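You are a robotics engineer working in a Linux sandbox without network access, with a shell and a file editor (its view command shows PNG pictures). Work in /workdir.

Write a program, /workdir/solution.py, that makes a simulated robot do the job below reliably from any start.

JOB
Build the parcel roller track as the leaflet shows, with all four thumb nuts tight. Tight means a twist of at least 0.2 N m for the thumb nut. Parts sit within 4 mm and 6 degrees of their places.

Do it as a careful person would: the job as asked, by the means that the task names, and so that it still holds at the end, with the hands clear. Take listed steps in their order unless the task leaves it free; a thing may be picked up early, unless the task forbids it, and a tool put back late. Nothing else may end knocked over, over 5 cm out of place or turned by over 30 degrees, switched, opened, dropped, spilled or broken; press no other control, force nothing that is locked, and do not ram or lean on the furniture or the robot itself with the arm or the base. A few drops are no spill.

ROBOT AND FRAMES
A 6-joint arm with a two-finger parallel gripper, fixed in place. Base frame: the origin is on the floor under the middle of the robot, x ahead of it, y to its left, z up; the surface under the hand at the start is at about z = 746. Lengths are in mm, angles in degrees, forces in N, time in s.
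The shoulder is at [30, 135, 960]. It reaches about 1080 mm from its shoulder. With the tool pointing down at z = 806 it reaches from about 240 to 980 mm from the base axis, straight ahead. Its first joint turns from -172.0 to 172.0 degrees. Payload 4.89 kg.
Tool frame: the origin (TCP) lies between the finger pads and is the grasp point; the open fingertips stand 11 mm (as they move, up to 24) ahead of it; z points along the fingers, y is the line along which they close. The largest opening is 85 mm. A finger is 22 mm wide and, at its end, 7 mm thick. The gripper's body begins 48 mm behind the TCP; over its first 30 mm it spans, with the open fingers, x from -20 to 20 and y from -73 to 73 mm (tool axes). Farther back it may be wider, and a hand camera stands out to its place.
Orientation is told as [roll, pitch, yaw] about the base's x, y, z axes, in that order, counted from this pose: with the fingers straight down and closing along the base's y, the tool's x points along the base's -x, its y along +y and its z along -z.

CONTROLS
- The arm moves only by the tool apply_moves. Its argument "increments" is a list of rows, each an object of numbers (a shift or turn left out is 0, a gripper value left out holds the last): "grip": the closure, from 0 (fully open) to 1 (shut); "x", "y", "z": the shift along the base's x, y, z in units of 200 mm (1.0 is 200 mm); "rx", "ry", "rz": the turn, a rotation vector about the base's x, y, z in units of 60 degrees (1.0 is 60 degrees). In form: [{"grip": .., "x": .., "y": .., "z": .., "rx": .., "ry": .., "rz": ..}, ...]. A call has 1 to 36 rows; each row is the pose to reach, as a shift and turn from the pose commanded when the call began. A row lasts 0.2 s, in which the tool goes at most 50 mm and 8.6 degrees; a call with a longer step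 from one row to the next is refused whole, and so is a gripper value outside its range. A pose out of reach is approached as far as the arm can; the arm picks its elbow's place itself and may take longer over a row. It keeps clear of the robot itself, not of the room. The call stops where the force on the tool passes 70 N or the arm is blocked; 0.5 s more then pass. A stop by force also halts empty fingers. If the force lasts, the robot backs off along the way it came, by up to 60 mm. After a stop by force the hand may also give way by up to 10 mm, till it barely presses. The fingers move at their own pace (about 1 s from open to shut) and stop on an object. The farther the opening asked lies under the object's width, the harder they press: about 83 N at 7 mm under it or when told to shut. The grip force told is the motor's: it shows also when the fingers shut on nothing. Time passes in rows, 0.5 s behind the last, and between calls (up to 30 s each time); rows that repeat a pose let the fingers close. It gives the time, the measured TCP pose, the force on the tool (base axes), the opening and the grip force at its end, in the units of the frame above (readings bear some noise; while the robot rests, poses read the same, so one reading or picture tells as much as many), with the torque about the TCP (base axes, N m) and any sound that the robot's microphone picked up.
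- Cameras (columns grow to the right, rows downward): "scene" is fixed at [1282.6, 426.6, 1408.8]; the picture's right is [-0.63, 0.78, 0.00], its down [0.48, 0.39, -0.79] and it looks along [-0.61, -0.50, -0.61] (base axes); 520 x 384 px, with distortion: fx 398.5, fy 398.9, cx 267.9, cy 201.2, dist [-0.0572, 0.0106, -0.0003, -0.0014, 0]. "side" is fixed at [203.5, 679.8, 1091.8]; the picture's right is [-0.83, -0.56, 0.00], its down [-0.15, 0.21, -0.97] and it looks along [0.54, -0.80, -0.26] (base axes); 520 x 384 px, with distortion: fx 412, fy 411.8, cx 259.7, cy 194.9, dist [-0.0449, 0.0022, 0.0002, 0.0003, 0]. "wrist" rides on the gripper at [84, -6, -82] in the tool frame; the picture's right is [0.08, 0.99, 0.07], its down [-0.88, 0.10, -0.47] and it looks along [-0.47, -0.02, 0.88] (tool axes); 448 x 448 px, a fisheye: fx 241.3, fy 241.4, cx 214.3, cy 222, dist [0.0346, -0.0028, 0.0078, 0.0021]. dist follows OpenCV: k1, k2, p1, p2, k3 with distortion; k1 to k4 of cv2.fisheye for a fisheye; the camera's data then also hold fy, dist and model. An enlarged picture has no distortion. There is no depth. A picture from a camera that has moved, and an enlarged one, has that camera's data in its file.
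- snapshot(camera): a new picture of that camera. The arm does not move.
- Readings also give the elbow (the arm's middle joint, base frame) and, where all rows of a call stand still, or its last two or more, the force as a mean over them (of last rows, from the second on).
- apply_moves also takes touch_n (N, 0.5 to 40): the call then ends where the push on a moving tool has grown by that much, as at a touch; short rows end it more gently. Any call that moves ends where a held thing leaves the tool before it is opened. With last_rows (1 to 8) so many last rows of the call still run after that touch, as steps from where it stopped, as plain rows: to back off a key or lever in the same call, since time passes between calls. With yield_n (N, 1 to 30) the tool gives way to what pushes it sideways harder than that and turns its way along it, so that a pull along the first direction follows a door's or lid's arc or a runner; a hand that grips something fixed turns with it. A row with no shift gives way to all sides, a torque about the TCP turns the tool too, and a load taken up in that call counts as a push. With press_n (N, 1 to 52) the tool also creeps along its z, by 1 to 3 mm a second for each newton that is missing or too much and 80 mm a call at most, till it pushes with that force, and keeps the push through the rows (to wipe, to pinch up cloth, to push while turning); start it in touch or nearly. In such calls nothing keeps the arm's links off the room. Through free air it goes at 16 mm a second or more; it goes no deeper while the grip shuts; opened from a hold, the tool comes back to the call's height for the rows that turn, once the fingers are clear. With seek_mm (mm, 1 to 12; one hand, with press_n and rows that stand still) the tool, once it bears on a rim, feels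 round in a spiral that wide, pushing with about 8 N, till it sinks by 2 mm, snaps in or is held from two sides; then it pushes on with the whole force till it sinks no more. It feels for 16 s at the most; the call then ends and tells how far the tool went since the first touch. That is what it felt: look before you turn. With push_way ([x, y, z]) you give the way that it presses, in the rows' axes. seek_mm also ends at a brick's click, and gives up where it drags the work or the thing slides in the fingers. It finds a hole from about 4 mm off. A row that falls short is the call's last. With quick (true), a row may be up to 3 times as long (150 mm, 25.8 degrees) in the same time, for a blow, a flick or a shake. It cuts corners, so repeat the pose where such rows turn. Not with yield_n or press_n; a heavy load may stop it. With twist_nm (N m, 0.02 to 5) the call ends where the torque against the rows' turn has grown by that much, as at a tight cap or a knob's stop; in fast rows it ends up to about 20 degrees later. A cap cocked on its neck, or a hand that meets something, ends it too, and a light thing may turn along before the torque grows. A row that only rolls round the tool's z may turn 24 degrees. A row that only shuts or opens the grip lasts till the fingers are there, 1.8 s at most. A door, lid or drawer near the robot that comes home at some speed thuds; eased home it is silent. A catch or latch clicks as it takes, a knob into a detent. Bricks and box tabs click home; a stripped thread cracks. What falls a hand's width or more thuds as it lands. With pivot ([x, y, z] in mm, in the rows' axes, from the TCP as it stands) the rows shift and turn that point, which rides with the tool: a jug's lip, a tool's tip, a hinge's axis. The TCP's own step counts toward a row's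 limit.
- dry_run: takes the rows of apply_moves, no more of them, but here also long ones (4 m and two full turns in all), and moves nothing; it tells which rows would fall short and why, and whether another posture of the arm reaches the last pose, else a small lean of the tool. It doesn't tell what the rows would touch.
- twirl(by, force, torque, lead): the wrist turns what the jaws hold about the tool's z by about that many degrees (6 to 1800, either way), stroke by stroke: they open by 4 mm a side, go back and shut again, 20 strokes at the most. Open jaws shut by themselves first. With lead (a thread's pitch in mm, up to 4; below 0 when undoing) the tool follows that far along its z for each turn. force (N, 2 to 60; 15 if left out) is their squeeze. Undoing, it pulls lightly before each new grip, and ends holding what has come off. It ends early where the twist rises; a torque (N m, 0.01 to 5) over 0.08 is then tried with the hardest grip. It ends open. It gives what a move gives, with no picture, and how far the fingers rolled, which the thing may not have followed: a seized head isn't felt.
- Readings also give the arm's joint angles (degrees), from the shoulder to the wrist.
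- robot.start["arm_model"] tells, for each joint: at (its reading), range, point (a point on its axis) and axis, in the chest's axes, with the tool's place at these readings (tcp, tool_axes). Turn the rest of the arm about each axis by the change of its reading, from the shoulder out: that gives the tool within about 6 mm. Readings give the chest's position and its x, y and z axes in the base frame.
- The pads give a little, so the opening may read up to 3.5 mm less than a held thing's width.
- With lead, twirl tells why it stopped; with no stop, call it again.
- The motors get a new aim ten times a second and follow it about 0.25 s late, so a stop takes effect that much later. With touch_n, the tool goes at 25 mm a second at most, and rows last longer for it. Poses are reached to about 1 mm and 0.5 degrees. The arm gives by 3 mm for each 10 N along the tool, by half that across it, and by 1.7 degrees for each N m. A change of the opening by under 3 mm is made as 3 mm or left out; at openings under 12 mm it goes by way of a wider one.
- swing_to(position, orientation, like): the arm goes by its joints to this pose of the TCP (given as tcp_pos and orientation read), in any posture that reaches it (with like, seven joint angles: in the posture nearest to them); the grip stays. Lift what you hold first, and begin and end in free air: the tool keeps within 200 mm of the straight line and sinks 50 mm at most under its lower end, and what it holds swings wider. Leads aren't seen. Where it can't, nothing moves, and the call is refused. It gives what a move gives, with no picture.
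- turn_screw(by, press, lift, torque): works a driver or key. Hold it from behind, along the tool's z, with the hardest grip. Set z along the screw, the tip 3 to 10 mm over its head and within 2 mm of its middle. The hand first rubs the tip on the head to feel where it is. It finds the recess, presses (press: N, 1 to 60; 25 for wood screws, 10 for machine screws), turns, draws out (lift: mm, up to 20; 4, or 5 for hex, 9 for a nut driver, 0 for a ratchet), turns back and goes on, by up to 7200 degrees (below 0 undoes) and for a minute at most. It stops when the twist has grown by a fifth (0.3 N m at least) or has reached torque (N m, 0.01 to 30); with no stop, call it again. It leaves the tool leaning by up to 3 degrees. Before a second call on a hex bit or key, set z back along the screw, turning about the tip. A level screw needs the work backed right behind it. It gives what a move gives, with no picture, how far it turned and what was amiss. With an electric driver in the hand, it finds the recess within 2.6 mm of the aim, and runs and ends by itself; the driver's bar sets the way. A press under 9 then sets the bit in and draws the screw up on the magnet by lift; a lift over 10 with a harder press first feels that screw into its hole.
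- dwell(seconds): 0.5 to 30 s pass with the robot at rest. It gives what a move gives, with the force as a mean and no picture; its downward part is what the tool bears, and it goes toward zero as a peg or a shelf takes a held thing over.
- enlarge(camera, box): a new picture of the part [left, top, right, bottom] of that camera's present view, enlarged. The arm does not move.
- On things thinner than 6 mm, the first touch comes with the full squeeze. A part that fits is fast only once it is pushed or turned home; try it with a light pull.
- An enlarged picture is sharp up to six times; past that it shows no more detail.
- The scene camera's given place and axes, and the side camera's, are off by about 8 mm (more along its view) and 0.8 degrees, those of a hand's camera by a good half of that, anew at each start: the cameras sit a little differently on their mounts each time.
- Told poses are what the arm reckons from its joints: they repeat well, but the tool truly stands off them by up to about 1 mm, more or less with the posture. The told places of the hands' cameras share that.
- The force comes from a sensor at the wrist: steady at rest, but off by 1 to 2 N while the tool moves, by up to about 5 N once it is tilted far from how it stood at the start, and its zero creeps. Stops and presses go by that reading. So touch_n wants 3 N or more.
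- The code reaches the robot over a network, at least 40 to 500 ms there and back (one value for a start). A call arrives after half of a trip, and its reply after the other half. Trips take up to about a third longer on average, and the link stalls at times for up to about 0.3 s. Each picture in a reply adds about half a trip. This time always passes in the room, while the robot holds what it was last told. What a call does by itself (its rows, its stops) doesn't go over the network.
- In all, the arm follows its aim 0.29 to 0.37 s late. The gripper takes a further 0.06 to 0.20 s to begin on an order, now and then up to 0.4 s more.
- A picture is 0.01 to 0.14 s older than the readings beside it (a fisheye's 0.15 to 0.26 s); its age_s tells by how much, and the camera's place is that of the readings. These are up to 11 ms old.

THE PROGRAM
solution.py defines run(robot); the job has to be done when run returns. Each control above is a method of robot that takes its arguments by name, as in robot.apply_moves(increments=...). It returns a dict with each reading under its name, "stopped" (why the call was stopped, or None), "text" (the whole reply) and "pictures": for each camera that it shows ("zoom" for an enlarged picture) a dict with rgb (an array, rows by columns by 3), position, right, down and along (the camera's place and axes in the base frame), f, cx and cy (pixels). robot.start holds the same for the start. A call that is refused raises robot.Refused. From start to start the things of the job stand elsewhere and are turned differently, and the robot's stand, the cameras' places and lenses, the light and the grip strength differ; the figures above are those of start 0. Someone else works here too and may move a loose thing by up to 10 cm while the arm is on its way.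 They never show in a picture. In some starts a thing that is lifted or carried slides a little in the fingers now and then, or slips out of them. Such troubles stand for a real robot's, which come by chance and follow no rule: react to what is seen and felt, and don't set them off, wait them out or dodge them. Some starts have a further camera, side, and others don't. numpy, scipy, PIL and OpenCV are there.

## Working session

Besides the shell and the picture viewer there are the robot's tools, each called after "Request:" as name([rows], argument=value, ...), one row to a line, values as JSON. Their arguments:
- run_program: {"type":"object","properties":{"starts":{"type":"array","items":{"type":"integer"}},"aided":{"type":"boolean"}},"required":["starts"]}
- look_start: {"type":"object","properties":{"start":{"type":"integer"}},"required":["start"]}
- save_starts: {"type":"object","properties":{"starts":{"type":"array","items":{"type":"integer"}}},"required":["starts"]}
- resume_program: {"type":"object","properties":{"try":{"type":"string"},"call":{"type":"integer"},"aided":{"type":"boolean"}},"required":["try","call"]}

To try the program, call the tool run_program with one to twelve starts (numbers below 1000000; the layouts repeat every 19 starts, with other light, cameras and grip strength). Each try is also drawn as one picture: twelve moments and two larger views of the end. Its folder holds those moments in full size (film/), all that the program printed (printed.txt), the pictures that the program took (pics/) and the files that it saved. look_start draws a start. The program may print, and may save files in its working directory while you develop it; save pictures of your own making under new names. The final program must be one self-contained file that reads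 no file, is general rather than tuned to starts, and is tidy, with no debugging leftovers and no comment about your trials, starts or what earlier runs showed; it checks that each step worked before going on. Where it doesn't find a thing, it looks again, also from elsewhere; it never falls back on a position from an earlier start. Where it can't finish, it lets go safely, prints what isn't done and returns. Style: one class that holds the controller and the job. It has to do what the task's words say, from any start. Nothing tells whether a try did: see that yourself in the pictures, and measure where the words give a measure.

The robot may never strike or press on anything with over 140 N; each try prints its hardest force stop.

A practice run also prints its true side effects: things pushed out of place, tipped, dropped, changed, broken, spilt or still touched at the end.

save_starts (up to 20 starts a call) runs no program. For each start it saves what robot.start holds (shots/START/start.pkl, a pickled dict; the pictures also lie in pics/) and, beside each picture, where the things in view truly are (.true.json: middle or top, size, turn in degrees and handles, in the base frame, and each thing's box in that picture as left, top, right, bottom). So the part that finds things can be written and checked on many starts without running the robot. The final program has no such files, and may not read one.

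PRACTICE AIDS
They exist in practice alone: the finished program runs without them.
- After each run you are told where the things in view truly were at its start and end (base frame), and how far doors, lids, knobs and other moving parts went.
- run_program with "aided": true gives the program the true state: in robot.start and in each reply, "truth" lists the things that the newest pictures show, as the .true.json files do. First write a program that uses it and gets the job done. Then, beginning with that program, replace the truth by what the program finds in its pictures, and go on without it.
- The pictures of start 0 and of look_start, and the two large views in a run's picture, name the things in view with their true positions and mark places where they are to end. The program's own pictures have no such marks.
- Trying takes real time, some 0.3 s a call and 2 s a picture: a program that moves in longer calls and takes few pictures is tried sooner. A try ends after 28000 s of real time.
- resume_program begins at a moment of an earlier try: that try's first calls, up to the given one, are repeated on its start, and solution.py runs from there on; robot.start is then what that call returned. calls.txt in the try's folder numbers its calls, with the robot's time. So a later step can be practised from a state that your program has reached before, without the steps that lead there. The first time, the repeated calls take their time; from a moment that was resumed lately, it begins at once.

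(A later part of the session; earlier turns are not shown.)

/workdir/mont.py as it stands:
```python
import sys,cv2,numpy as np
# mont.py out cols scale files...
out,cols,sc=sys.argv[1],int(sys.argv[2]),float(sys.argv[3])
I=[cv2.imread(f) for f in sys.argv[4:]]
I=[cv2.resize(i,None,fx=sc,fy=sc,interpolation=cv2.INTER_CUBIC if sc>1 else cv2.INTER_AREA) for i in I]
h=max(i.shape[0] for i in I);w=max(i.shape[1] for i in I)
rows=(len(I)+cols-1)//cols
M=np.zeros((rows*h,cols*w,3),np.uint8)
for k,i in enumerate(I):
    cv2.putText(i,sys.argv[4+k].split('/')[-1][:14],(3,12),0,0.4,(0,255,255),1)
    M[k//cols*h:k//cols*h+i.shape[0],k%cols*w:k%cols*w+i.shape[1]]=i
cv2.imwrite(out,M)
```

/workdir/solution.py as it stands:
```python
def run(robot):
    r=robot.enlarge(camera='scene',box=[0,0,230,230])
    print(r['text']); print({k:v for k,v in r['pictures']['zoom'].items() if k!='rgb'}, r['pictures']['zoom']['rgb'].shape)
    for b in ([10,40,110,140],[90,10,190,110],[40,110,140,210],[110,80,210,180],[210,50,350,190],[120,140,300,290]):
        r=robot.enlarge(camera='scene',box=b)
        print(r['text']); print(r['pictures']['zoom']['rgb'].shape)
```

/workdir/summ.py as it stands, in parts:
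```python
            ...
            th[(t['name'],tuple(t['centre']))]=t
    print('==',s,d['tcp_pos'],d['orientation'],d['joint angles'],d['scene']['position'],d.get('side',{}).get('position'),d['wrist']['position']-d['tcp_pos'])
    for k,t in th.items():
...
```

View /workdir/runs/002_start17/film.png

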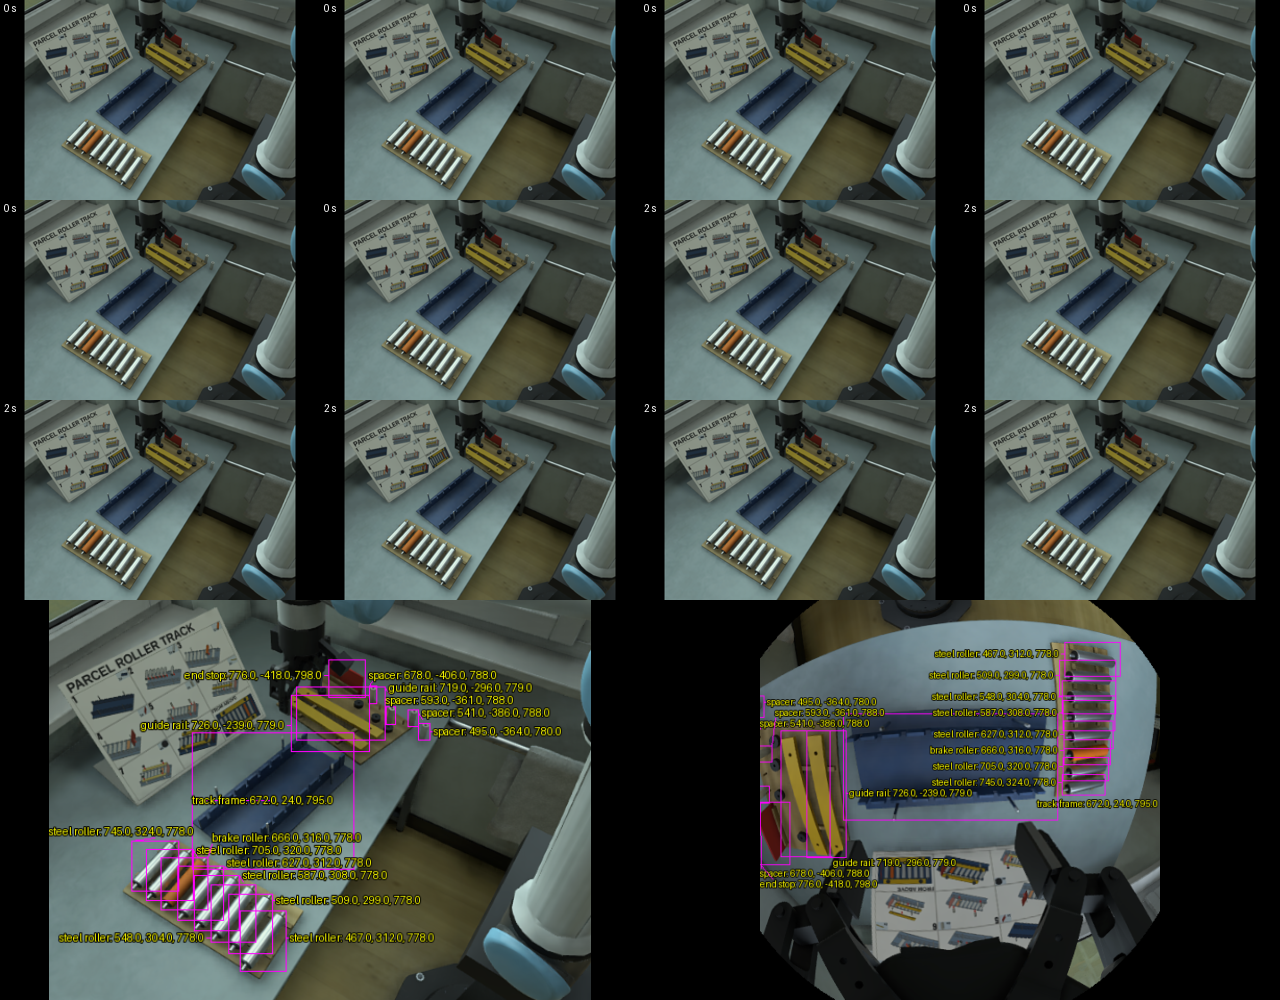

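```bash
cd /workdir && cat > summ2.py <<'E'
import json,pickle,glob,sys
import numpy as np, cv2
for s in map(int,sys.argv[1:]):
    d=pickle.load(open(f'shots/{s}/start.pkl','rb'))
    th={}; d.update(d['pictures'])
    for c in ['scene','wrist','side']:
        for t in json.load(open(f'shots/{s}/pics/000_{c}.true.json'))['things']:
            th[(t['name'],tuple(t['centre']))]=t
    print('==',s,d['tcp_pos'],d['scene']['position'],d['wrist']['position']-d['tcp_pos'],d['wrist']['along'],d['wrist']['f'],d['wrist']['model'],d['wrist']['rgb'].shape)
    print('   ','; '.join(f"{t['name'][:7]} {[int(x) for x in t['centre']]} {t['yaw']:.0f}/{t['tilt']}" for k,t in th.items()))
E
python3 summ2.py 0 19 38 18 37 10 29 17 36; python3 summ2.py $(seq 0 38) | grep ==
```

```text
== 0 [484.9, 231.1, 1027.1] [1282.6  426.6 1408.8] [-83.8  -6.   82.2] [ 0.4743 -0.0203 -0.8802] 241.3 fisheye (448, 448, 3)
    track f [694, -120, 786] 91/0; steel r [554, 167, 768] 14/90; steel r [595, 178, 768] 14/90; steel r [678, 199, 768] 14/90; steel r [719, 209, 768] 14/90; steel r [761, 219, 768] 14/90; steel r [637, 188, 768] 14/90; brake r [802, 230, 768] 14/90; steel r [843, 240, 768] 14/90; spacer [523, -560, 778] 177/0; spacer [566, -573, 778] -164/0; spacer [604, -543, 778] -171/0; spacer [656, -555, 778] -16/0; guide r [689, -350, 769] -1/0; guide r [650, -434, 769] 172/0; end sto [773, -546, 789] 93/0
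== 19 [501.3, -205.7, 1091.5] [ 233.4  541.  1444. ] [-80.4   1.7  77.4] [ 0.3927  0.0295 -0.9192] 236.7 fisheye (448, 448, 3)
    track f [694, -120, 786] 91/0; steel r [554, 167, 768] 14/90; steel r [596, 178, 768] 14/90; steel r [678, 198, 768] 14/90; steel r [719, 209, 768] 14/90; steel r [761, 219, 768] 14/90; steel r [637, 188, 768] 14/90; brake r [802, 229, 768] 14/90; steel r [843, 240, 768] 14/90; spacer [523, -560, 778] 177/0; spacer [566, -573, 778] -164/0; spacer [604, -543, 778] -171/0; spacer [656, -555, 778] -16/0; guide r [689, -350, 769] -1/0; guide r [650, -435, 769] 172/0; end sto [773, -547, 789] 93/0
== 38 [373.9, 220.9, 1085.2] [ 173.8 -642.3 1616.7] [-81.3   1.1  78.7] [ 0.3862 -0.0422 -0.9214] 216.5 fisheye (448, 448, 3)
    track f [694, -120, 786] 91/0; steel r [554, 167, 768] 14/90; steel r [596, 178, 768] 14/90; steel r [678, 198, 768] 14/90; steel r [719, 209, 768] 14/90; steel r [761, 219, 768] 14/90; steel r [637, 188, 768] 14/90; brake r [802, 229, 768] 14/90; steel r [843, 240, 768] 14/90; spacer [523, -560, 778] 177/0; spacer [566, -573, 778] -164/0; spacer [604, -543, 778] -171/0; spacer [656, -555, 778] -16/0; guide r [689, -350, 769] -1/0; guide r [650, -435, 769] 172/0; end sto [773, -547, 789] 93/0
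== 18 [541.7, -150.9, 1031.4] [ 349.2  410.4 1502.4] [-81.8  -6.1  82.8] [ 0.4522 -0.0065 -0.8919] 232.3 fisheye (448, 448, 3)
    track f [577, -249, 782] -112/0; steel r [586, 46, 765] 169/90; steel r [548, 53, 765] -11/90; steel r [625, 39, 765] -11/90; steel r [664, 31, 765] -11/90; steel r [703, 24, 765] -11/90; steel r [741, 17, 765] -11/90; brake r [509, 60, 765] 169/90; steel r [780, 9, 765] -11/90; spacer [313, -577, 775] 122/0; spacer [294, -649, 753] 169/90; spacer [389, -604, 775] -21/0; spacer [449, -620, 775] 101/0; guide r [502, -466, 766] 167/0; guide r [463, -531, 766] 162/0; end sto [535, -642, 785] 72/0
== 37 [545.4, 112.5, 1036.9] [1109.3  176.1 1471.6] [-82.2  -1.1  76.4] [ 0.4334  0.0674 -0.8987] 236.3 fisheye (448, 448, 3)
    track f [577, -249, 782] -112/0; steel r [586, 46, 765] 169/90; steel r [548, 53, 765] -11/90; steel r [625, 39, 765] -11/90; steel r [664, 31, 765] -11/90; steel r [703, 24, 765] -11/90; steel r [741, 17, 765] -11/90; brake r [509, 60, 765] 169/90; steel r [780, 9, 765] -11/90; spacer [313, -577, 775] 122/0; spacer [305, -647, 753] -17/90; spacer [389, -604, 775] -21/0; spacer [449, -620, 775] 101/0; guide r [502, -466, 766] 167/0; guide r [463, -531, 766] 162/0; end sto [535, -642, 785] 71/0
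== 10 [541.0, 146.3, 1021.1] [ 257.7 -467.8 1636.9] [-84.9   1.4  82.9] [ 0.3495 -0.0493 -0.9356] 237.0 fisheye (448, 448, 3)
    track f [671, 32, 797] -88/0; steel r [558, 398, 780] -14/90; steel r [596, 388, 780] -14/90; steel r [674, 369, 780] 166/90; steel r [712, 359, 780] -14/90; steel r [751, 349, 780] -14/90; steel r [635, 379, 780] -14/90; brake r [790, 339, 780] -14/90; steel r [828, 329, 780] -14/90; spacer [501, -376, 790] -165/0; spacer [487, -412, 790] 60/0; spacer [544, -342, 790] 73/0; spacer [583, -397, 790] 150/0; guide r [626, -219, 776] -170/5; guide r [595, -299, 781] 176/0; end sto [691, -428, 800] 84/0
== 29 [429.9, 371.0, 1037.9] [-4.0000e-01 -4.3780e+02  1.9501e+03] [-81.4   2.8  82.7] [ 0.3904 -0.0064 -0.9207] 216.5 fisheye (448, 448, 3)
    track f [671, 32, 797] -88/0; steel r [558, 398, 780] -14/90; steel r [596, 388, 780] -14/90; steel r [674, 369, 780] 166/90; steel r [712, 359, 780] -14/90; steel r [751, 349, 780] -14/90; steel r [635, 378, 780] -14/90; brake r [790, 339, 780] -14/90; steel r [828, 329, 780] -14/90; spacer [501, -377, 790] -165/0; spacer [487, -413, 790] 60/0; spacer [544, -342, 790] 73/0; spacer [583, -397, 790] 150/0; guide r [626, -219, 776] -170/5; guide r [595, -299, 781] 176/0; end sto [691, -428, 800] 84/0
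== 17 [625.3, -10.1, 1047.7] [ 238.8  515.4 1544.1] [-73.5   2.4  77.2] [ 0.4683  0.0601 -0.8815] 233.6 fisheye (448, 448, 3)
    track f [672, 24, 795] -93/0; steel r [705, 320, 778] 6/90; steel r [509, 299, 778] 6/90; steel r [587, 308, 778] 6/90; steel r [627, 312, 778] 6/90; steel r [467, 312, 778] -176/90; steel r [548, 304, 778] 6/90; brake r [666, 316, 778] -174/90; steel r [745, 324, 778] 6/90; spacer [541, -386, 788] -112/0; spacer [593, -361, 788] 51/0; spacer [495, -364, 780] 157/0; spacer [678, -406, 788] 88/0; guide r [726, -239, 779] 172/0; guide r [719, -296, 779] 175/0; end sto [776, -418, 798] 80/0
== 36 [436.1, -66.6, 1000.8] [ 520.8  624.9 1564.8] [-79.4   1.1  76. ] [ 0.4285 -0.0201 -0.9033] 235.5 fisheye (448, 448, 3)
    track f [672, 24, 795] -93/0; steel r [705, 320, 778] 6/90; steel r [509, 299, 778] 6/90; steel r [587, 308, 778] 6/90; steel r [627, 312, 778] 6/90; steel r [467, 312, 778] -176/90; steel r [548, 304, 778] 6/90; brake r [666, 316, 778] -174/90; steel r [745, 324, 778] 6/90; spacer [541, -386, 788] -112/0; spacer [593, -361, 788] 51/0; spacer [495, -364, 780] 157/0; spacer [678, -406, 788] 88/0; guide r [726, -239, 779] 172/0; guide r [719, -296, 779] 175/0; end sto [776, -418, 798] 80/0
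== 0 [484.9, 231.1, 1027.1] [1282.6  426.6 1408.8] [-83.8  -6.   82.2] [ 0.4743 -0.0203 -0.8802] 241.3 fisheye (448, 448, 3)
== 1 [535.1, 236.7, 1065.4] [  31.2  488.4 1398.2] [-76.4   5.5  81.3] [ 0.3987  0.0047 -0.9171] 214.8 fisheye (448, 448, 3)
== 2 [396.7, -257.0, 1005.8] [  57.6  450.2 1575.2] [-85.2  -3.2  81.6] [ 0.4607 -0.0625 -0.8853] 241.0 fisheye (448, 448, 3)
== 3 [351.2, 295.4, 1052.8] [-594.4  801.6 1924.9] [-75.2  -0.7  79.4] [ 0.4739  0.0295 -0.88  ] 220.2 fisheye (448, 448, 3)
== 4 [546.0, 126.4, 1063.4] [ 428.1 -510.7 1621.4] [-77.1   4.2  81.6] [ 0.417  -0.0108 -0.9089] 218.0 fisheye (448, 448, 3)
== 5 [546.4, 124.6, 1012.9] [  26.7 -550.  1598.2] [-76.1  -5.2  77.5] [ 0.4472  0.0116 -0.8944] 230.6 fisheye (448, 448, 3)
== 6 [356.4, 260.2, 1056.6] [ 280.5 -526.5 1714.5] [-81.9   3.4  80.9] [ 0.4784 -0.0483 -0.8768] 241.7 fisheye (448, 448, 3)
== 7 [523.1, 201.7, 995.2] [ 615.9 -586.6 1616.4] [-81.9  -1.8  80.9] [ 0.3497 -0.0024 -0.9368] 226.8 fisheye (448, 448, 3)
== 8 [507.3, -235.6, 1057.4] [ 353.3  419.1 1635.9] [-73.5   3.3  76.7] [ 0.4949  0.0447 -0.8677] 240.0 fisheye (448, 448, 3)
== 9 [377.6, -258.9, 1080.5] [ 536.3  636.3 1624.8] [-78.7  -0.7  80. ] [ 0.3532 -0.0454 -0.9344] 225.0 fisheye (448, 448, 3)
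== 10 [541.0, 146.3, 1021.1] [ 257.7 -467.8 1636.9] [-84.9   1.4  82.9] [ 0.3495 -0.0493 -0.9356] 237.0 fisheye (448, 448, 3)
== 11 [540.8, 145.9, 1021.7] [  49.7 -638.2 1458.8] [-83.2  -5.7  76.8] [ 0.3516  0.0278 -0.9357] 233.3 fisheye (448, 448, 3)
== 12 [539.5, 151.5, 994.8] [ 111.3  602.  1480.1] [-75.9   2.3  81.4] [ 0.3886 -0.0124 -0.9213] 226.0 fisheye (448, 448, 3)
== 13 [558.2, -53.6, 1073.6] [ 214.6  576.6 1549.3] [-84.1  -4.1  81.4] [ 0.3543  0.0532 -0.9336] 232.8 fisheye (448, 448, 3)
== 14 [537.5, -320.0, 1049.1] [ 411.3  628.7 1629.5] [-76.7   3.3  79.2] [ 0.3701  0.0057 -0.929 ] 223.8 fisheye (448, 448, 3)
== 15 [550.4, -13.8, 1022.2] [1208.1  309.6 1571.1] [-80.2   0.7  75.9] [ 0.4577 -0.0154 -0.889 ] 228.9 fisheye (448, 448, 3)
== 16 [503.0, -290.8, 1019.7] [  86.4  499.  1529.3] [-74.3  -4.3  76.4] [ 0.4053  0.0337 -0.9135] 241.5 fisheye (448, 448, 3)
== 17 [625.3, -10.1, 1047.7] [ 238.8  515.4 1544.1] [-73.5   2.4  77.2] [ 0.4683  0.0601 -0.8815] 233.6 fisheye (448, 448, 3)
== 18 [541.7, -150.9, 1031.4] [ 349.2  410.4 1502.4] [-81.8  -6.1  82.8] [ 0.4522 -0.0065 -0.8919] 232.3 fisheye (448, 448, 3)
== 19 [501.3, -205.7, 1091.5] [ 233.4  541.  1444. ] [-80.4   1.7  77.4] [ 0.3927  0.0295 -0.9192] 236.7 fisheye (448, 448, 3)
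== 20 [558.3, 48.1, 1086.4] [ 256.5  614.6 1420.1] [-79.5  -0.5  79.6] [ 0.3721 -0.0645 -0.926 ] 225.0 fisheye (448, 448, 3)
== 21 [558.8, 38.3, 1028.8] [  30.1  599.1 1383.8] [-81.7   2.4  76.4] [ 0.406  -0.0197 -0.9136] 233.0 fisheye (448, 448, 3)
== 22 [448.2, 210.1, 1013.2] [-137.6  861.6 1681.7] [-86.    1.2  81.4] [ 0.3785 -0.0025 -0.9255] 230.6 fisheye (448, 448, 3)
== 23 [544.6, 27.6, 992.7] [-294.4  613.8 1623.7] [-78.1   1.3  80. ] [ 0.4014  0.0074 -0.9159] 235.0 fisheye (448, 448, 3)
== 24 [542.0, 142.5, 993.2] [  22.1 -442.5 1652.7] [-74.4   5.4  78. ] [ 0.3908  0.0507 -0.9191] 237.3 fisheye (448, 448, 3)
== 25 [593.0, -41.6, 1093.0] [  54.9  496.6 1551.1] [-80.6  -5.7  75.7] [ 0.3871 -0.0272 -0.9216] 222.7 fisheye (448, 448, 3)
== 26 [588.7, -122.8, 1002.2] [ 128.2  435.4 1534.5] [-79.9   1.2  76.9] [ 0.4656  0.0144 -0.8849] 234.7 fisheye (448, 448, 3)
== 27 [449.2, -6.2, 1016.3] [ 107.1  433.2 1491.5] [-82.5   5.4  77.5] [ 0.4703  0.0107 -0.8825] 221.8 fisheye (448, 448, 3)
== 28 [524.3, 198.5, 1012.1] [ 155.8 -515.5 1387.6] [-77.1  -2.8  79.7] [ 0.416   0.0048 -0.9094] 216.5 fisheye (448, 448, 3)
== 29 [429.9, 371.0, 1037.9] [-4.0000e-01 -4.3780e+02  1.9501e+03] [-81.4   2.8  82.7] [ 0.3904 -0.0064 -0.9207] 216.5 fisheye (448, 448, 3)
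== 30 [286.3, -345.0, 1062.6] [ -77.  -641.8 1929.2] [-79.3   4.8  78. ] [ 0.4559 -0.0272 -0.8897] 238.9 fisheye (448, 448, 3)
== 31 [510.1, 126.9, 1100.9] [ 147.6  521.3 1592.8] [-83.1   1.8  82.3] [ 0.478  -0.032  -0.8778] 223.8 fisheye (448, 448, 3)
== 32 [355.6, 319.1, 1056.1] [ 384.9 -520.4 1716.6] [-76.3   1.   76.4] [ 0.4879 -0.0086 -0.8728] 233.8 fisheye (448, 448, 3)
== 33 [515.8, -31.8, 1014.1] [ 224.3  623.5 1559.6] [-81.3   0.5  80.5] [ 0.4046  0.0674 -0.912 ] 227.4 fisheye (448, 448, 3)
== 34 [598.4, 124.6, 1039.7] [  66.4  471.1 1441.3] [-82.    2.7  78.9] [ 0.3901 -0.0021 -0.9208] 241.1 fisheye (448, 448, 3)
== 35 [559.5, -31.8, 1045.1] [-152.1  750.8 1653.7] [-78.6   2.2  79.1] [ 0.481   0.0598 -0.8746] 220.1 fisheye (448, 448, 3)
== 36 [436.1, -66.6, 1000.8] [ 520.8  624.9 1564.8] [-79.4   1.1  76. ] [ 0.4285 -0.0201 -0.9033] 235.5 fisheye (448, 448, 3)
== 37 [545.4, 112.5, 1036.9] [1109.3  176.1 1471.6] [-82.2  -1.1  76.4] [ 0.4334  0.0674 -0.8987] 236.3 fisheye (448, 448, 3)
== 38 [373.9, 220.9, 1085.2] [ 173.8 -642.3 1616.7] [-81.3   1.1  78.7] [ 0.3862 -0.0422 -0.9214] 216.5 fisheye (448, 448, 3)
```

```bash
cd /workdir && cat > base.py <<'E'
import time, os, pickle
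import numpy as np, cv2
from scipy.spatial.transform import Rotation as Rot
R0=np.diag([-1.,1.,-1.])
def ori(roll=0,pitch=0,yaw=0): return Rot.from_euler('xyz',[roll,pitch,yaw],degrees=True).as_matrix()@R0
class B:
    def __init__(s,robot):
        s.r=robot; s.last=robot.start; s.p=np.array(s.last['tcp_pos'],float); s.R=ori(*s.last['orientation'])
    def go(s,p,R=None,grip=None,v=45,w=8,hold=0,**kw):
        p=np.array(p,float); R=s.R if R is None else R
        d=p-s.p; rv=np.degrees(Rot.from_matrix(R@s.R.T).as_rotvec())
        n=int(max(1,np.ceil(np.linalg.norm(d)/v),np.ceil(np.linalg.norm(rv)/w)))
        rows=[]
        for i in list(range(1,n+1))+[n]*hold:
            a=i/n
            row=dict(zip(('x','y','z','rx','ry','rz'),map(float,np.r_[d*a/200,rv*a/60])))
            if grip is not None: row['grip']=grip
            rows.append(row)
        t=time.time()
        s.last=s.r.apply_moves(increments=rows,**kw)
        s.p=p;s.R=R
        print('GO',p.round(1),'dt',round(time.time()-t,2),list(s.last['pictures']),'|',s.last['text'].replace('\n','; ').split('; elbow')[0],s.last['stopped'])
        return s.last
    def zoom(s,box,cam='wrist'):
        t=time.time()
        r=s.r.enlarge(camera=cam,box=box); z=r['pictures']['zoom']
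        t1=time.time()
        print('ZOOM',box,r['text'],z['rgb'].shape,round(t1-t,2),round(time.time()-t1,2),{k:v for k,v in z.items() if k!='rgb'})
        return z
E
cat base.py > solution.py; cat >> solution.py <<'E'
def run(robot):
    print(os.getcwd(),os.listdir('.'),dir(robot))
    b=B(robot)
    print(robot.start['truth'][0], len(robot.start['truth']))
    r=b.go([690,24,950],ori())
    print(r['text']); print(r.keys(), type(r['pictures']))
    b.zoom([74,74,374,374])
    b.zoom([224,100,374,250])
    b.zoom([50,100,200,250])
    t=time.time(); r=robot.snapshot(camera='wrist'); print(r.keys(),r['text'],time.time()-t)
    b.go([660,-330,900],ori())
    b.zoom([74,74,374,374])
    b.zoom([124,50,324,250])
    b.go([620,310,900],ori(),grip=0.6)
    b.zoom([74,74,374,374])
E
```

```text
(no output)
```

Request:
run_program(starts=[17], aided=true)

```text
start 17: the program ran to its end; ended at 11 s after 10 calls; force stops 0; side effects: none; picture: runs/005_start17/film.png
truly, at the start (base frame, mm): track frame middle [672.0, 24.0, 795.0], turned -93.0 degrees; steel roller middle [705.0, 320.0, 778.0], turned 6.0 degrees; steel roller middle [509.0, 299.0, 778.0], turned 6.0 degrees; steel roller middle [587.0, 308.0, 778.0], turned 6.0 degrees; steel roller middle [627.0, 312.0, 778.0], turned 6.0 degrees; steel roller middle [467.0, 312.0, 778.0], turned -176.0 degrees; steel roller middle [548.0, 304.0, 778.0], turned 6.0 degrees; brake roller middle [666.0, 316.0, 778.0], turned -174.0 degrees; steel roller middle [745.0, 324.0, 778.0], turned 6.0 degrees; spacer middle [541.0, -386.0, 788.0], turned -112.0 degrees; spacer middle [593.0, -361.0, 788.0], turned 51.0 degrees; spacer middle [495.0, -364.0, 780.0], turned 157.0 degrees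; spacer middle [678.0, -406.0, 788.0], turned 88.0 degrees; guide rail middle [726.0, -239.0, 779.0], turned 172.0 degrees; guide rail middle [719.0, -296.0, 779.0], turned 175.0 degrees; end stop middle [776.0, -418.0, 798.0], turned 80.0 degrees
truly, at the end (base frame, mm): track frame middle [672.0, 24.0, 795.0], turned -93.0 degrees; steel roller middle [705.0, 320.0, 778.0], turned 6.0 degrees; steel roller middle [509.0, 299.0, 778.0], turned 6.0 degrees; steel roller middle [587.0, 308.0, 778.0], turned 6.0 degrees; steel roller middle [627.0, 312.0, 778.0], turned 6.0 degrees; steel roller middle [467.0, 312.0, 778.0], turned -176.0 degrees; steel roller middle [548.0, 304.0, 778.0], turned 6.0 degrees; brake roller middle [666.0, 316.0, 778.0], turned -174.0 degrees; steel roller middle [745.0, 324.0, 778.0], turned 6.0 degrees; spacer middle [541.0, -386.0, 788.0], turned -112.0 degrees; spacer middle [593.0, -361.0, 788.0], turned 51.0 degrees; spacer middle [495.0, -364.0, 780.0], turned 157.0 degrees; spacer middle [678.0, -406.0, 788.0], turned 88.0 degrees; guide rail middle [726.0, -239.0, 779.0], turned 172.0 degrees; guide rail middle [719.0, -296.0, 779.0], turned 175.0 degrees; end stop middle [776.0, -418.0, 798.0], turned 80.0 degrees
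n (448, 448, 3) 0.94 0.0 {'position': array([ 615.9,   26.2, 1027.4]), 'right': array([0.0602, 0.9933, 0.0992]), 'down': array([ 0.8821, -0.0995,  0.4605]), 'along': array([ 0.4673,  0.0598, -0.8821]), 'f': 244.4, 'cx': 207.9, 'cy': 210.2, 'age_s': 0.237}
ZOOM [224, 100, 374, 250] 2.24 times; it has an f, cx and cy of its own (448, 448, 3) 0.94 0.0 {'position': array([ 615.8,   26.1, 1027.4]), 'right': array([0.0601, 0.9933, 0.0996]), 'down': array([ 0.8817, -0.0996,  0.4612]), 'along': array([ 0.468 ,  0.0601, -0.8817]), 'f': 522.9, 'cx': -17.0, 'cy': 354.1, 'age_s': 0.214}
ZOOM [50, 100, 200, 250] 2.15 times; it has an f, cx and cy of its own (448, 448, 3) 0.82 0.0 {'position': array([ 615.7,   26. , 1027.4]), 'right': array([0.0601, 0.9932, 0.0997]), 'down': array([ 0.8816, -0.0997,  0.4614]), 'along': array([ 0.4683,  0.0602, -0.8815]), 'f': 501.9, 'cx': 483.6, 'cy': 352.2, 'age_s': 0.232}
dict_keys(['stopped', 'text', 'taken', 'truth', 'pictures']) taken 1.0414834022521973
GO [ 660. -330.  900.] dt 2.4 [] | t: 5.5; tcp_pos: [660.6, -330.1, 900.0]; orientation: [0.1, 0.0, 0.0]; ft_force: [0.0, -0.7, 0.3]; wrist_torque: [0.11, 0.0, 0.0]; gripper_width: 85.3; grasp_force: 0.1; joint angles: [-40.1, 31.7, 0.0, 85.5, 117.2, 90.0, -40.1] None
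ZOOM [74, 74, 374, 374] 1.05 times; it has an f, cx and cy of its own (448, 448, 3) 1.2 0.0 {'position': array([ 587. , -327.1,  977.5]), 'right': array([0.0602, 0.9931, 0.0999]), 'down': array([ 0.8815, -0.0998,  0.4616]), 'along': array([ 0.4684,  0.0603, -0.8814]), 'f': 244.4, 'cx': 207.9, 'cy': 210.2, 'age_s': 0.214}
ZOOM [124, 50, 324, 250] 1.71 times; it has an f, cx and cy of its own (448, 448, 3) 0.93 0.0 {'position': array([ 587. , -327.1,  977.4]), 'right': array([0.0602, 0.9931, 0.1   ]), 'down': array([ 0.8815, -0.0999,  0.4616]), 'along': array([ 0.4685,  0.0604, -0.8814]), 'f': 398.3, 'cx': 204.1, 'cy': 383.9, 'age_s': 0.221}
GO [620. 310. 900.] dt 3.58 [] | t: 10.7; tcp_pos: [620.3, 308.5, 899.6]; orientation: [0.0, 0.0, -0.1]; ft_force: [-0.2, -0.3, 0.5]; wrist_torque: [0.05, -0.03, 0.0]; gripper_width: 33.5; grasp_force: 0.1; joint angles: [16.8, 26.3, 0.0, 94.3, 120.6, 90.0, 16.8] None
ZOOM [74, 74, 374, 374] 1.05 times; it has an f, cx and cy of its own (448, 448, 3) 1.14 0.0 {'position': array([546.7, 311.5, 976.9]), 'right': array([0.061 , 0.9933, 0.0981]), 'down': array([ 0.8814, -0.0997,  0.4617]), 'along': array([ 0.4684,  0.0583, -0.8817]), 'f': 244.4, 'cx': 207.9, 'cy': 210.2, 'age_s': 0.233}
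```

```bash
cd /workdir && head -c 2500 runs/005_start17/printed.txt; ls runs/005_start17/pics; python3 mont.py pics/m.png 3 1.4 runs/005_start17/pics/*_zoom.png
```

```text
/workdir/runs/005_start17 ['.link', 'solution.py', 'printed.txt', 'pics'] ['Refused', '__class__', '__copy__', '__deepcopy__', '__delattr__', '__dict__', '__dir__', '__doc__', '__eq__', '__firstlineno__', '__format__', '__ge__', '__getattr__', '__getattribute__', '__getstate__', '__gt__', '__hash__', '__init__', '__init_subclass__', '__le__', '__lt__', '__module__', '__ne__', '__new__', '__reduce__', '__reduce_ex__', '__repr__', '__setattr__', '__sizeof__', '__static_attributes__', '__str__', '__subclasshook__', '__weakref__', '_answer', '_n', 'start']
{'name': 'track frame', 'centre': [672.0, 24.0, 795.0], 'size': [358.0, 185.0, 74.0], 'yaw': -93.0, 'tilt': 0, 'foot_top_z': [758.0, 832.0]} 16
GO [690.  24. 950.] dt 1.07 [] | t: 1.3; tcp_pos: [689.8, 23.9, 949.9]; orientation: [0.0, 0.2, 0.0]; ft_force: [-0.2, -0.6, 0.3]; wrist_torque: [0.1, -0.02, 0.0]; gripper_width: 85.3; grasp_force: 0.1; joint angles: [-10.1, 22.0, 0.0, 92.4, 114.2, 90.0, -10.1] None
t: 1.3
tcp_pos: [689.8, 23.9, 949.9]
orientation: [0.0, 0.2, 0.0]
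ft_force: [-0.2, -0.6, 0.3]
wrist_torque: [0.1, -0.02, 0.0]
gripper_width: 85.3
grasp_force: 0.1
joint angles: [-10.1, 22.0, 0.0, 92.4, 114.2, 90.0, -10.1]
elbow: [218.0, -21.2, 1354.1]
joints allow a turn about the tool's z of: [180.0, -160.0]
chest position: [0.0, -0.2, 959.9]
chest axes: [[1.0, 0.0, 0.0], [0.0, 1.0, 0.0], [0.0, 0.0, 1.0]]
dict_keys(['stopped', 'text', 't', 'tcp_pos', 'orientation', 'ft_force', 'wrist_torque', 'gripper_width', 'grasp_force', 'joint angles', 'elbow', "joints allow a turn about the tool's z of", 'chest position', 'chest axes', 'truth', 'pictures']) <class 'dict'>
ZOOM [74, 74, 374, 374] 1.05 times; it has an f, cx and cy of its own (448, 448, 3) 0.94 0.0 {'position': array([ 615.9,   26.2, 1027.4]), 'right': array([0.0602, 0.9933, 0.0992]), 'down': array([ 0.8821, -0.0995,  0.4605]), 'along': array([ 0.4673,  0.0598, -0.8821]), 'f': 244.4, 'cx': 207.9, 'cy': 210.2, 'age_s': 0.237}
ZOOM [224, 100, 374, 250] 2.24 times; it has an f, cx and cy of its own (448, 448, 3) 0.94 0.0 {'position': array([ 615.8,   26.1, 1027.4]), 'right': array([0.0601, 0.9933, 0.0996]), 'down': array([ 0.8817, -0.0996,  0.4612]), 'along': array([ 0.468 ,  0.0601, -0.8817]), 'f': 522.9, 'cx': -17.0, 'cy': 354.1, 'age_s': 0.214}
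ZOOM [50, 100, 200, 250] 2.15 times; it has an f, cx and cy of its own (448, 448, 3) 0.82 0.0 {'position': array([ 615.7,   26. , 1027.4]), 'right': array([0.0601, 0.9932, 0.0997]), 'down': array([ 0.8816, -0.0000_scene.json
000_scene.png
000_side.json
000_side.png
000_wrist.json
000_wrist.png
002_zoom.json
002_zoom.png
003_zoom.json
003_zoom.png
004_zoom.json
004_zoom.png
005_wrist.json
005_wrist.png
008_zoom.json
008_zoom.png
009_zoom.json
009_zoom.png
012_zoom.json
012_zoom.png
```

View /workdir/pics/m.png

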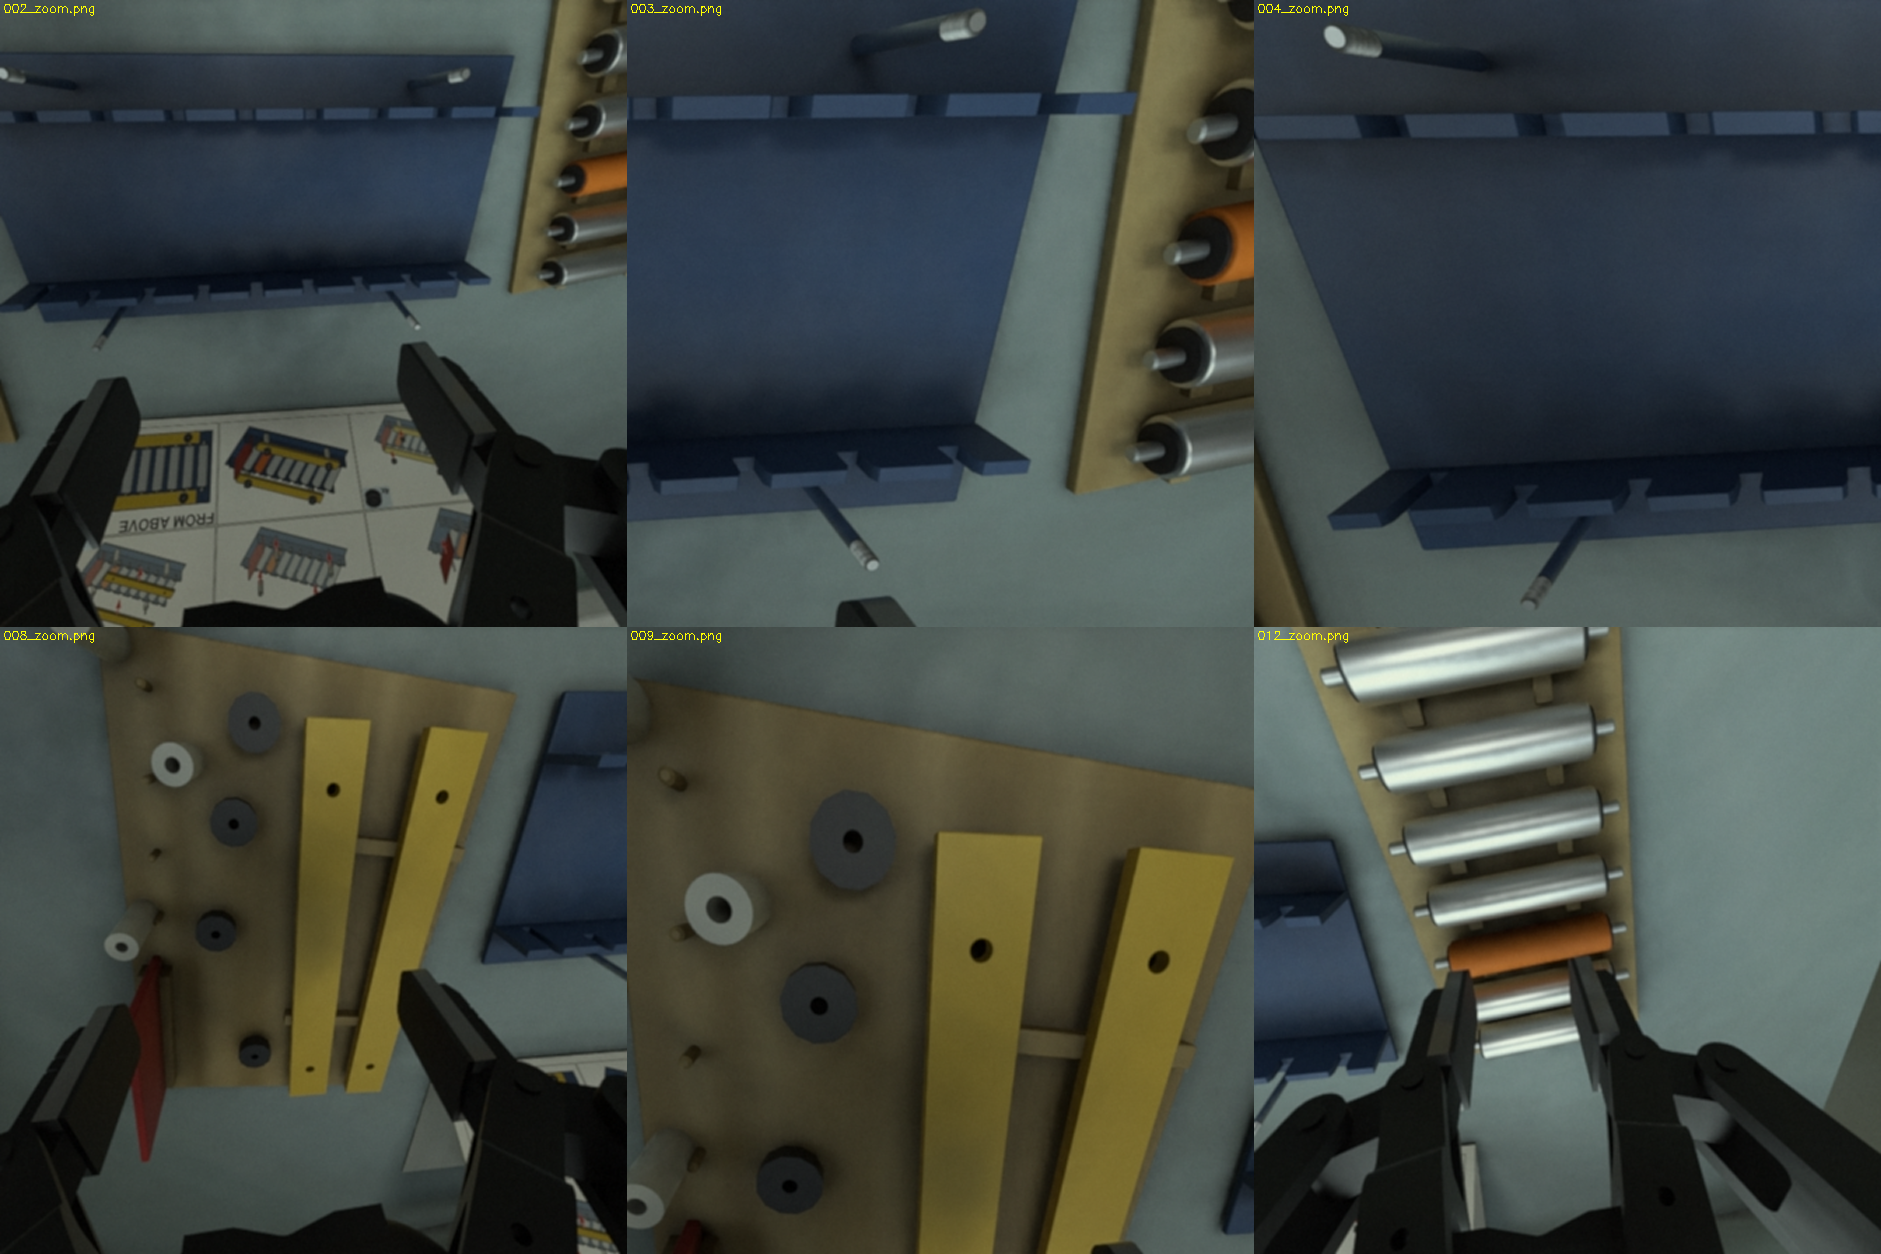

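```bash
cd /workdir && cat >> base.py <<'E'
    def mount(s):
        w=s.r.start['pictures']['wrist']; R=ori(*s.r.start['orientation']); p=np.array(s.r.start['tcp_pos'])
        s.w=w; s.cp=R.T@(w['position']-p); s.cR=R.T@np.array([w['right'],w['down'],w['along']]).T
    def look(s,P,half):
        C=s.p+s.R@s.cp; Rc=s.R@s.cR
        q=Rc.T@(np.array(P,float)-C); x,y=q[:2]/q[2]; h=half/q[2]
        pts=np.array([[x-h,y],[x+h,y],[x,y-h],[x,y+h]])
        w=s.w; K=np.array([[w['f'],0,w['cx']],[0,w['fy'],w['cy']],[0,0,1]])
        u=cv2.fisheye.distortPoints(pts[None],K,np.array(w['dist']))[0]
        box=np.clip(np.r_[u.min(0),u.max(0)],0,447)
        r=s.r.enlarge(camera='wrist',box=[int(round(b)) for b in box]); print(box.round(),r['text'])
        return r['pictures']['zoom']
    def view(s,P,dist,R,ang=15):
        # put P at `dist` from the camera, `ang` degrees off the tool's z toward the fingers
        d=np.array([-np.sin(np.radians(ang)),0,np.cos(np.radians(ang))])
        p=np.array(P,float)-R@(s.cp+dist*d)
        s.go(p,R,hold=3)
E
cat base.py > solution.py; cat >> solution.py <<'E'
def run(robot):
    b=B(robot); b.mount()
    F=np.array([596,127,760.])
    def fp(u,v,z): 
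        a=np.radians(-89); return np.array([596+u*np.cos(a)-v*np.sin(a),127+u*np.sin(a)+v*np.cos(a),743+z])
    studs=[fp(u,v,79) for u in(-115,115) for v in(-80,80)]
    for R,d,ang in ((ori(),330,15),(ori(yaw=90),330,15),(ori(yaw=160),350,10),(ori(yaw=45),350,10),(ori(yaw=-90),330,15),(ori(pitch=-25),330,20),(ori(pitch=15),330,15),(ori(roll=25),330,15),(ori(roll=-25),330,15)):
        b.view(F,d,R,ang)
        b.look(F,230)
        for s in studs: b.look(s-[0,0,20],55)
    # side views of notches
    for u in (-150,-50,50,150):
        b.view(fp(u,-60,30),200,ori(pitch=-25),35)
        b.look(fp(u,-60,30),60)
        b.view(fp(u,-60,30),220,ori(),0)
        b.look(fp(u,-60,30),60)
    b.go(b.p+[0,0,80])
    # rail end, nuts, spacers
    rail=np.array([596,-119,766.]); a=np.radians(-161); e=rail+150*np.array([np.cos(a),np.sin(a),0])
    b.view(e,220,Rot.from_euler('z',19,degrees=True).as_matrix()@ori(pitch=-35),35)
    b.look(e,30); b.look(e,100); b.look([500,-260,760],80); b.look([470,-314,775],40)
    b.view(rail,250,ori(yaw=19),0); b.look(rail,170); b.look(e+[30,10,0],50)
    b.view([560,-270,760],250,ori(yaw=19),0); b.look([560,-270,760],120)
    b.view([727,-297,786],250,ori(yaw=60),20); b.look([727,-297,786],100)
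    b.view([727,-297,786],250,ori(yaw=12),30); b.look([727,-297,786],100)
    b.go(b.p+[0,0,80])
    b.view([591,428,765],250,ori(yaw=88),0); b.look([591,428,765],90); b.look([591,428+60,765],30)
    b.view([591,368,765],200,ori(yaw=88),0); b.look([591,368,765],30)
    b.view([591,368,765],220,Rot.from_euler('z',88,degrees=True).as_matrix()@ori(pitch=-20),35); b.look([591,368,765],60)
E
```

```text
(no output)
```

Request:
run_program(starts=[3])

```text
start 3: the program ran to its end; ended at 106 s after 93 calls; force stops 0; side effects: none; picture: runs/006_start3/film.png
truly, at the start (base frame, mm): track frame middle [596.0, 127.0, 782.0], turned -89.0 degrees; steel roller middle [381.0, 421.0, 765.0], turned 0.0 degrees; steel roller middle [424.0, 433.0, 765.0], turned -2.0 degrees; steel roller middle [508.0, 430.0, 765.0], turned -2.0 degrees; steel roller middle [549.0, 429.0, 765.0], turned -2.0 degrees; steel roller middle [675.0, 425.0, 765.0], turned 178.0 degrees; steel roller middle [633.0, 426.0, 765.0], turned -2.0 degrees; brake roller middle [591.0, 428.0, 765.0], turned -2.0 degrees; steel roller middle [466.0, 431.0, 765.0], turned 178.0 degrees; spacer middle [470.0, -314.0, 775.0], turned 89.0 degrees; spacer middle [550.0, -311.0, 775.0], turned 119.0 degrees; spacer middle [580.0, -307.0, 775.0], turned -80.0 degrees; spacer middle [636.0, -317.0, 775.0], turned 9.0 degrees; guide rail middle [596.0, -119.0, 766.0], turned -161.0 degrees; guide rail middle [626.0, -186.0, 766.0], turned -167.0 degrees; end stop middle [727.0, -297.0, 786.0], turned 102.0 degrees
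truly, at the end (base frame, mm): track frame middle [596.0, 127.0, 782.0], turned -89.0 degrees; steel roller middle [381.0, 421.0, 765.0], turned 0.0 degrees; steel roller middle [424.0, 433.0, 765.0], turned -2.0 degrees; steel roller middle [508.0, 430.0, 765.0], turned -2.0 degrees; steel roller middle [549.0, 429.0, 765.0], turned -2.0 degrees; steel roller middle [675.0, 425.0, 765.0], turned 178.0 degrees; steel roller middle [633.0, 426.0, 765.0], turned -2.0 degrees; brake roller middle [591.0, 428.0, 765.0], turned -2.0 degrees; steel roller middle [466.0, 431.0, 765.0], turned 178.0 degrees; spacer middle [470.0, -314.0, 775.0], turned 89.0 degrees; spacer middle [550.0, -311.0, 775.0], turned 119.0 degrees; spacer middle [580.0, -307.0, 775.0], turned -80.0 degrees; spacer middle [636.0, -317.0, 775.0], turned 9.0 degrees; guide rail middle [596.0, -119.0, 766.0], turned -161.0 degrees; guide rail middle [626.0, -186.0, 766.0], turned -167.0 degrees; end stop middle [727.0, -297.0, 786.0], turned 102.0 degrees
 18.9]; ft_force: [0.2, -0.2, 0.0]; mean force: [0.24, -0.74, -0.06]; wrist_torque: [0.03, 0.03, 0.0]; gripper_width: 85.2; grasp_force: 0.2; joint angles: [-35.7, 21.9, 0.0, 95.7, 117.7, 89.9, -54.6] None
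[100.  42. 306. 227.] 1.51 times; it has an f, cx and cy of its own
GO [ 721.3 -305.5  941.7] dt 1.97 [] | t: 89.3; tcp_pos: [721.4, -305.8, 941.4]; orientation: [0.0, 0.0, 60.1]; ft_force: [-0.1, 0.1, 0.0]; mean force: [0.17, 0.05, 0.09]; wrist_torque: [-0.03, -0.01, 0.0]; gripper_width: 85.2; grasp_force: 0.2; joint angles: [-35.4, 35.1, 0.0, 73.3, 108.4, 90.0, -95.5] None
[124. 114. 293. 281.] 2.30 times; it has an f, cx and cy of its own
GO [ 678.3 -306.6  923.2] dt 2.16 [] | t: 92.5; tcp_pos: [678.3, -306.2, 923.3]; orientation: [-0.1, -0.1, 12.0]; ft_force: [0.4, -0.1, -0.2]; mean force: [0.25, 0.04, -0.07]; wrist_torque: [0.01, 0.06, 0.0]; gripper_width: 85.2; grasp_force: 0.1; joint angles: [-37.6, 30.9, 0.0, 83.1, 114.2, 90.0, -49.6] None
[128. 147. 295. 315.] 2.40 times; it has an f, cx and cy of its own
GO [ 678.3 -306.6 1003.2] dt 1.21 [] | t: 94.4; tcp_pos: [678.0, -306.1, 1004.0]; orientation: [-0.1, -0.2, 12.0]; ft_force: [0.5, -0.1, -0.3]; wrist_torque: [0.0, 0.09, -0.01]; gripper_width: 85.2; grasp_force: 0.0; joint angles: [-37.6, 27.3, 0.0, 76.3, 103.8, 90.0, -49.6] None
GO [592.9 503.3 935.7] dt 4.34 [] | t: 99.7; tcp_pos: [592.9, 503.5, 935.9]; orientation: [0.0, 0.2, 87.9]; ft_force: [0.1, 0.1, 0.3]; mean force: [0.2, 0.45, 0.37]; wrist_torque: [-0.02, 0.01, 0.0]; gripper_width: 85.2; grasp_force: 0.1; joint angles: [32.9, 36.0, 0.0, 72.7, 108.6, 90.1, -55.0] None
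[123.  57. 282. 198.] 2.14 times; it has an f, cx and cy of its own
[181. 144. 233. 194.] 7.59 times; it has an f, cx and cy of its own
GO [592.9 443.3 885.7] dt 1.51 [] | t: 102.7; tcp_pos: [592.9, 443.4, 886.0]; orientation: [0.0, 0.2, 87.9]; ft_force: [0.6, -0.3, 0.5]; mean force: [0.44, -0.32, -0.08]; wrist_torque: [0.04, 0.1, 0.0]; gripper_width: 85.2; grasp_force: 0.1; joint angles: [28.7, 33.7, 0.0, 84.6, 118.2, 90.1, -59.2] None
[166.  89. 235. 148.] 5.60 times; it has an f, cx and cy of its own
GO [587.4 285.8 842.5] dt 1.72 [] | t: 105.5; tcp_pos: [587.5, 285.8, 842.9]; orientation: [0.0, -20.1, 88.0]; ft_force: [1.2, 0.1, 0.6]; mean force: [1.04, -0.38, 0.77]; wrist_torque: [-0.05, 0.17, 0.07]; gripper_width: 85.2; grasp_force: 0.0; joint angles: [7.3, 24.3, 0.0, 111.9, 139.6, 70.2, -80.1] None
[154. 191. 272. 308.] 3.54 times; it has an f, cx and cy of its own
```

```bash
cd /workdir && F=($(ls runs/006_start3/pics/*_zoom.png)); echo ${#F[@]}; python3 mont.py pics/m.png 4 1.0 ${F[@]:45:8} ${F[@]:53:12}; python3 mont.py pics/m2.png 5 0.8 ${F[@]:0:10} ${F[@]:25:10}
```

```text
66
```

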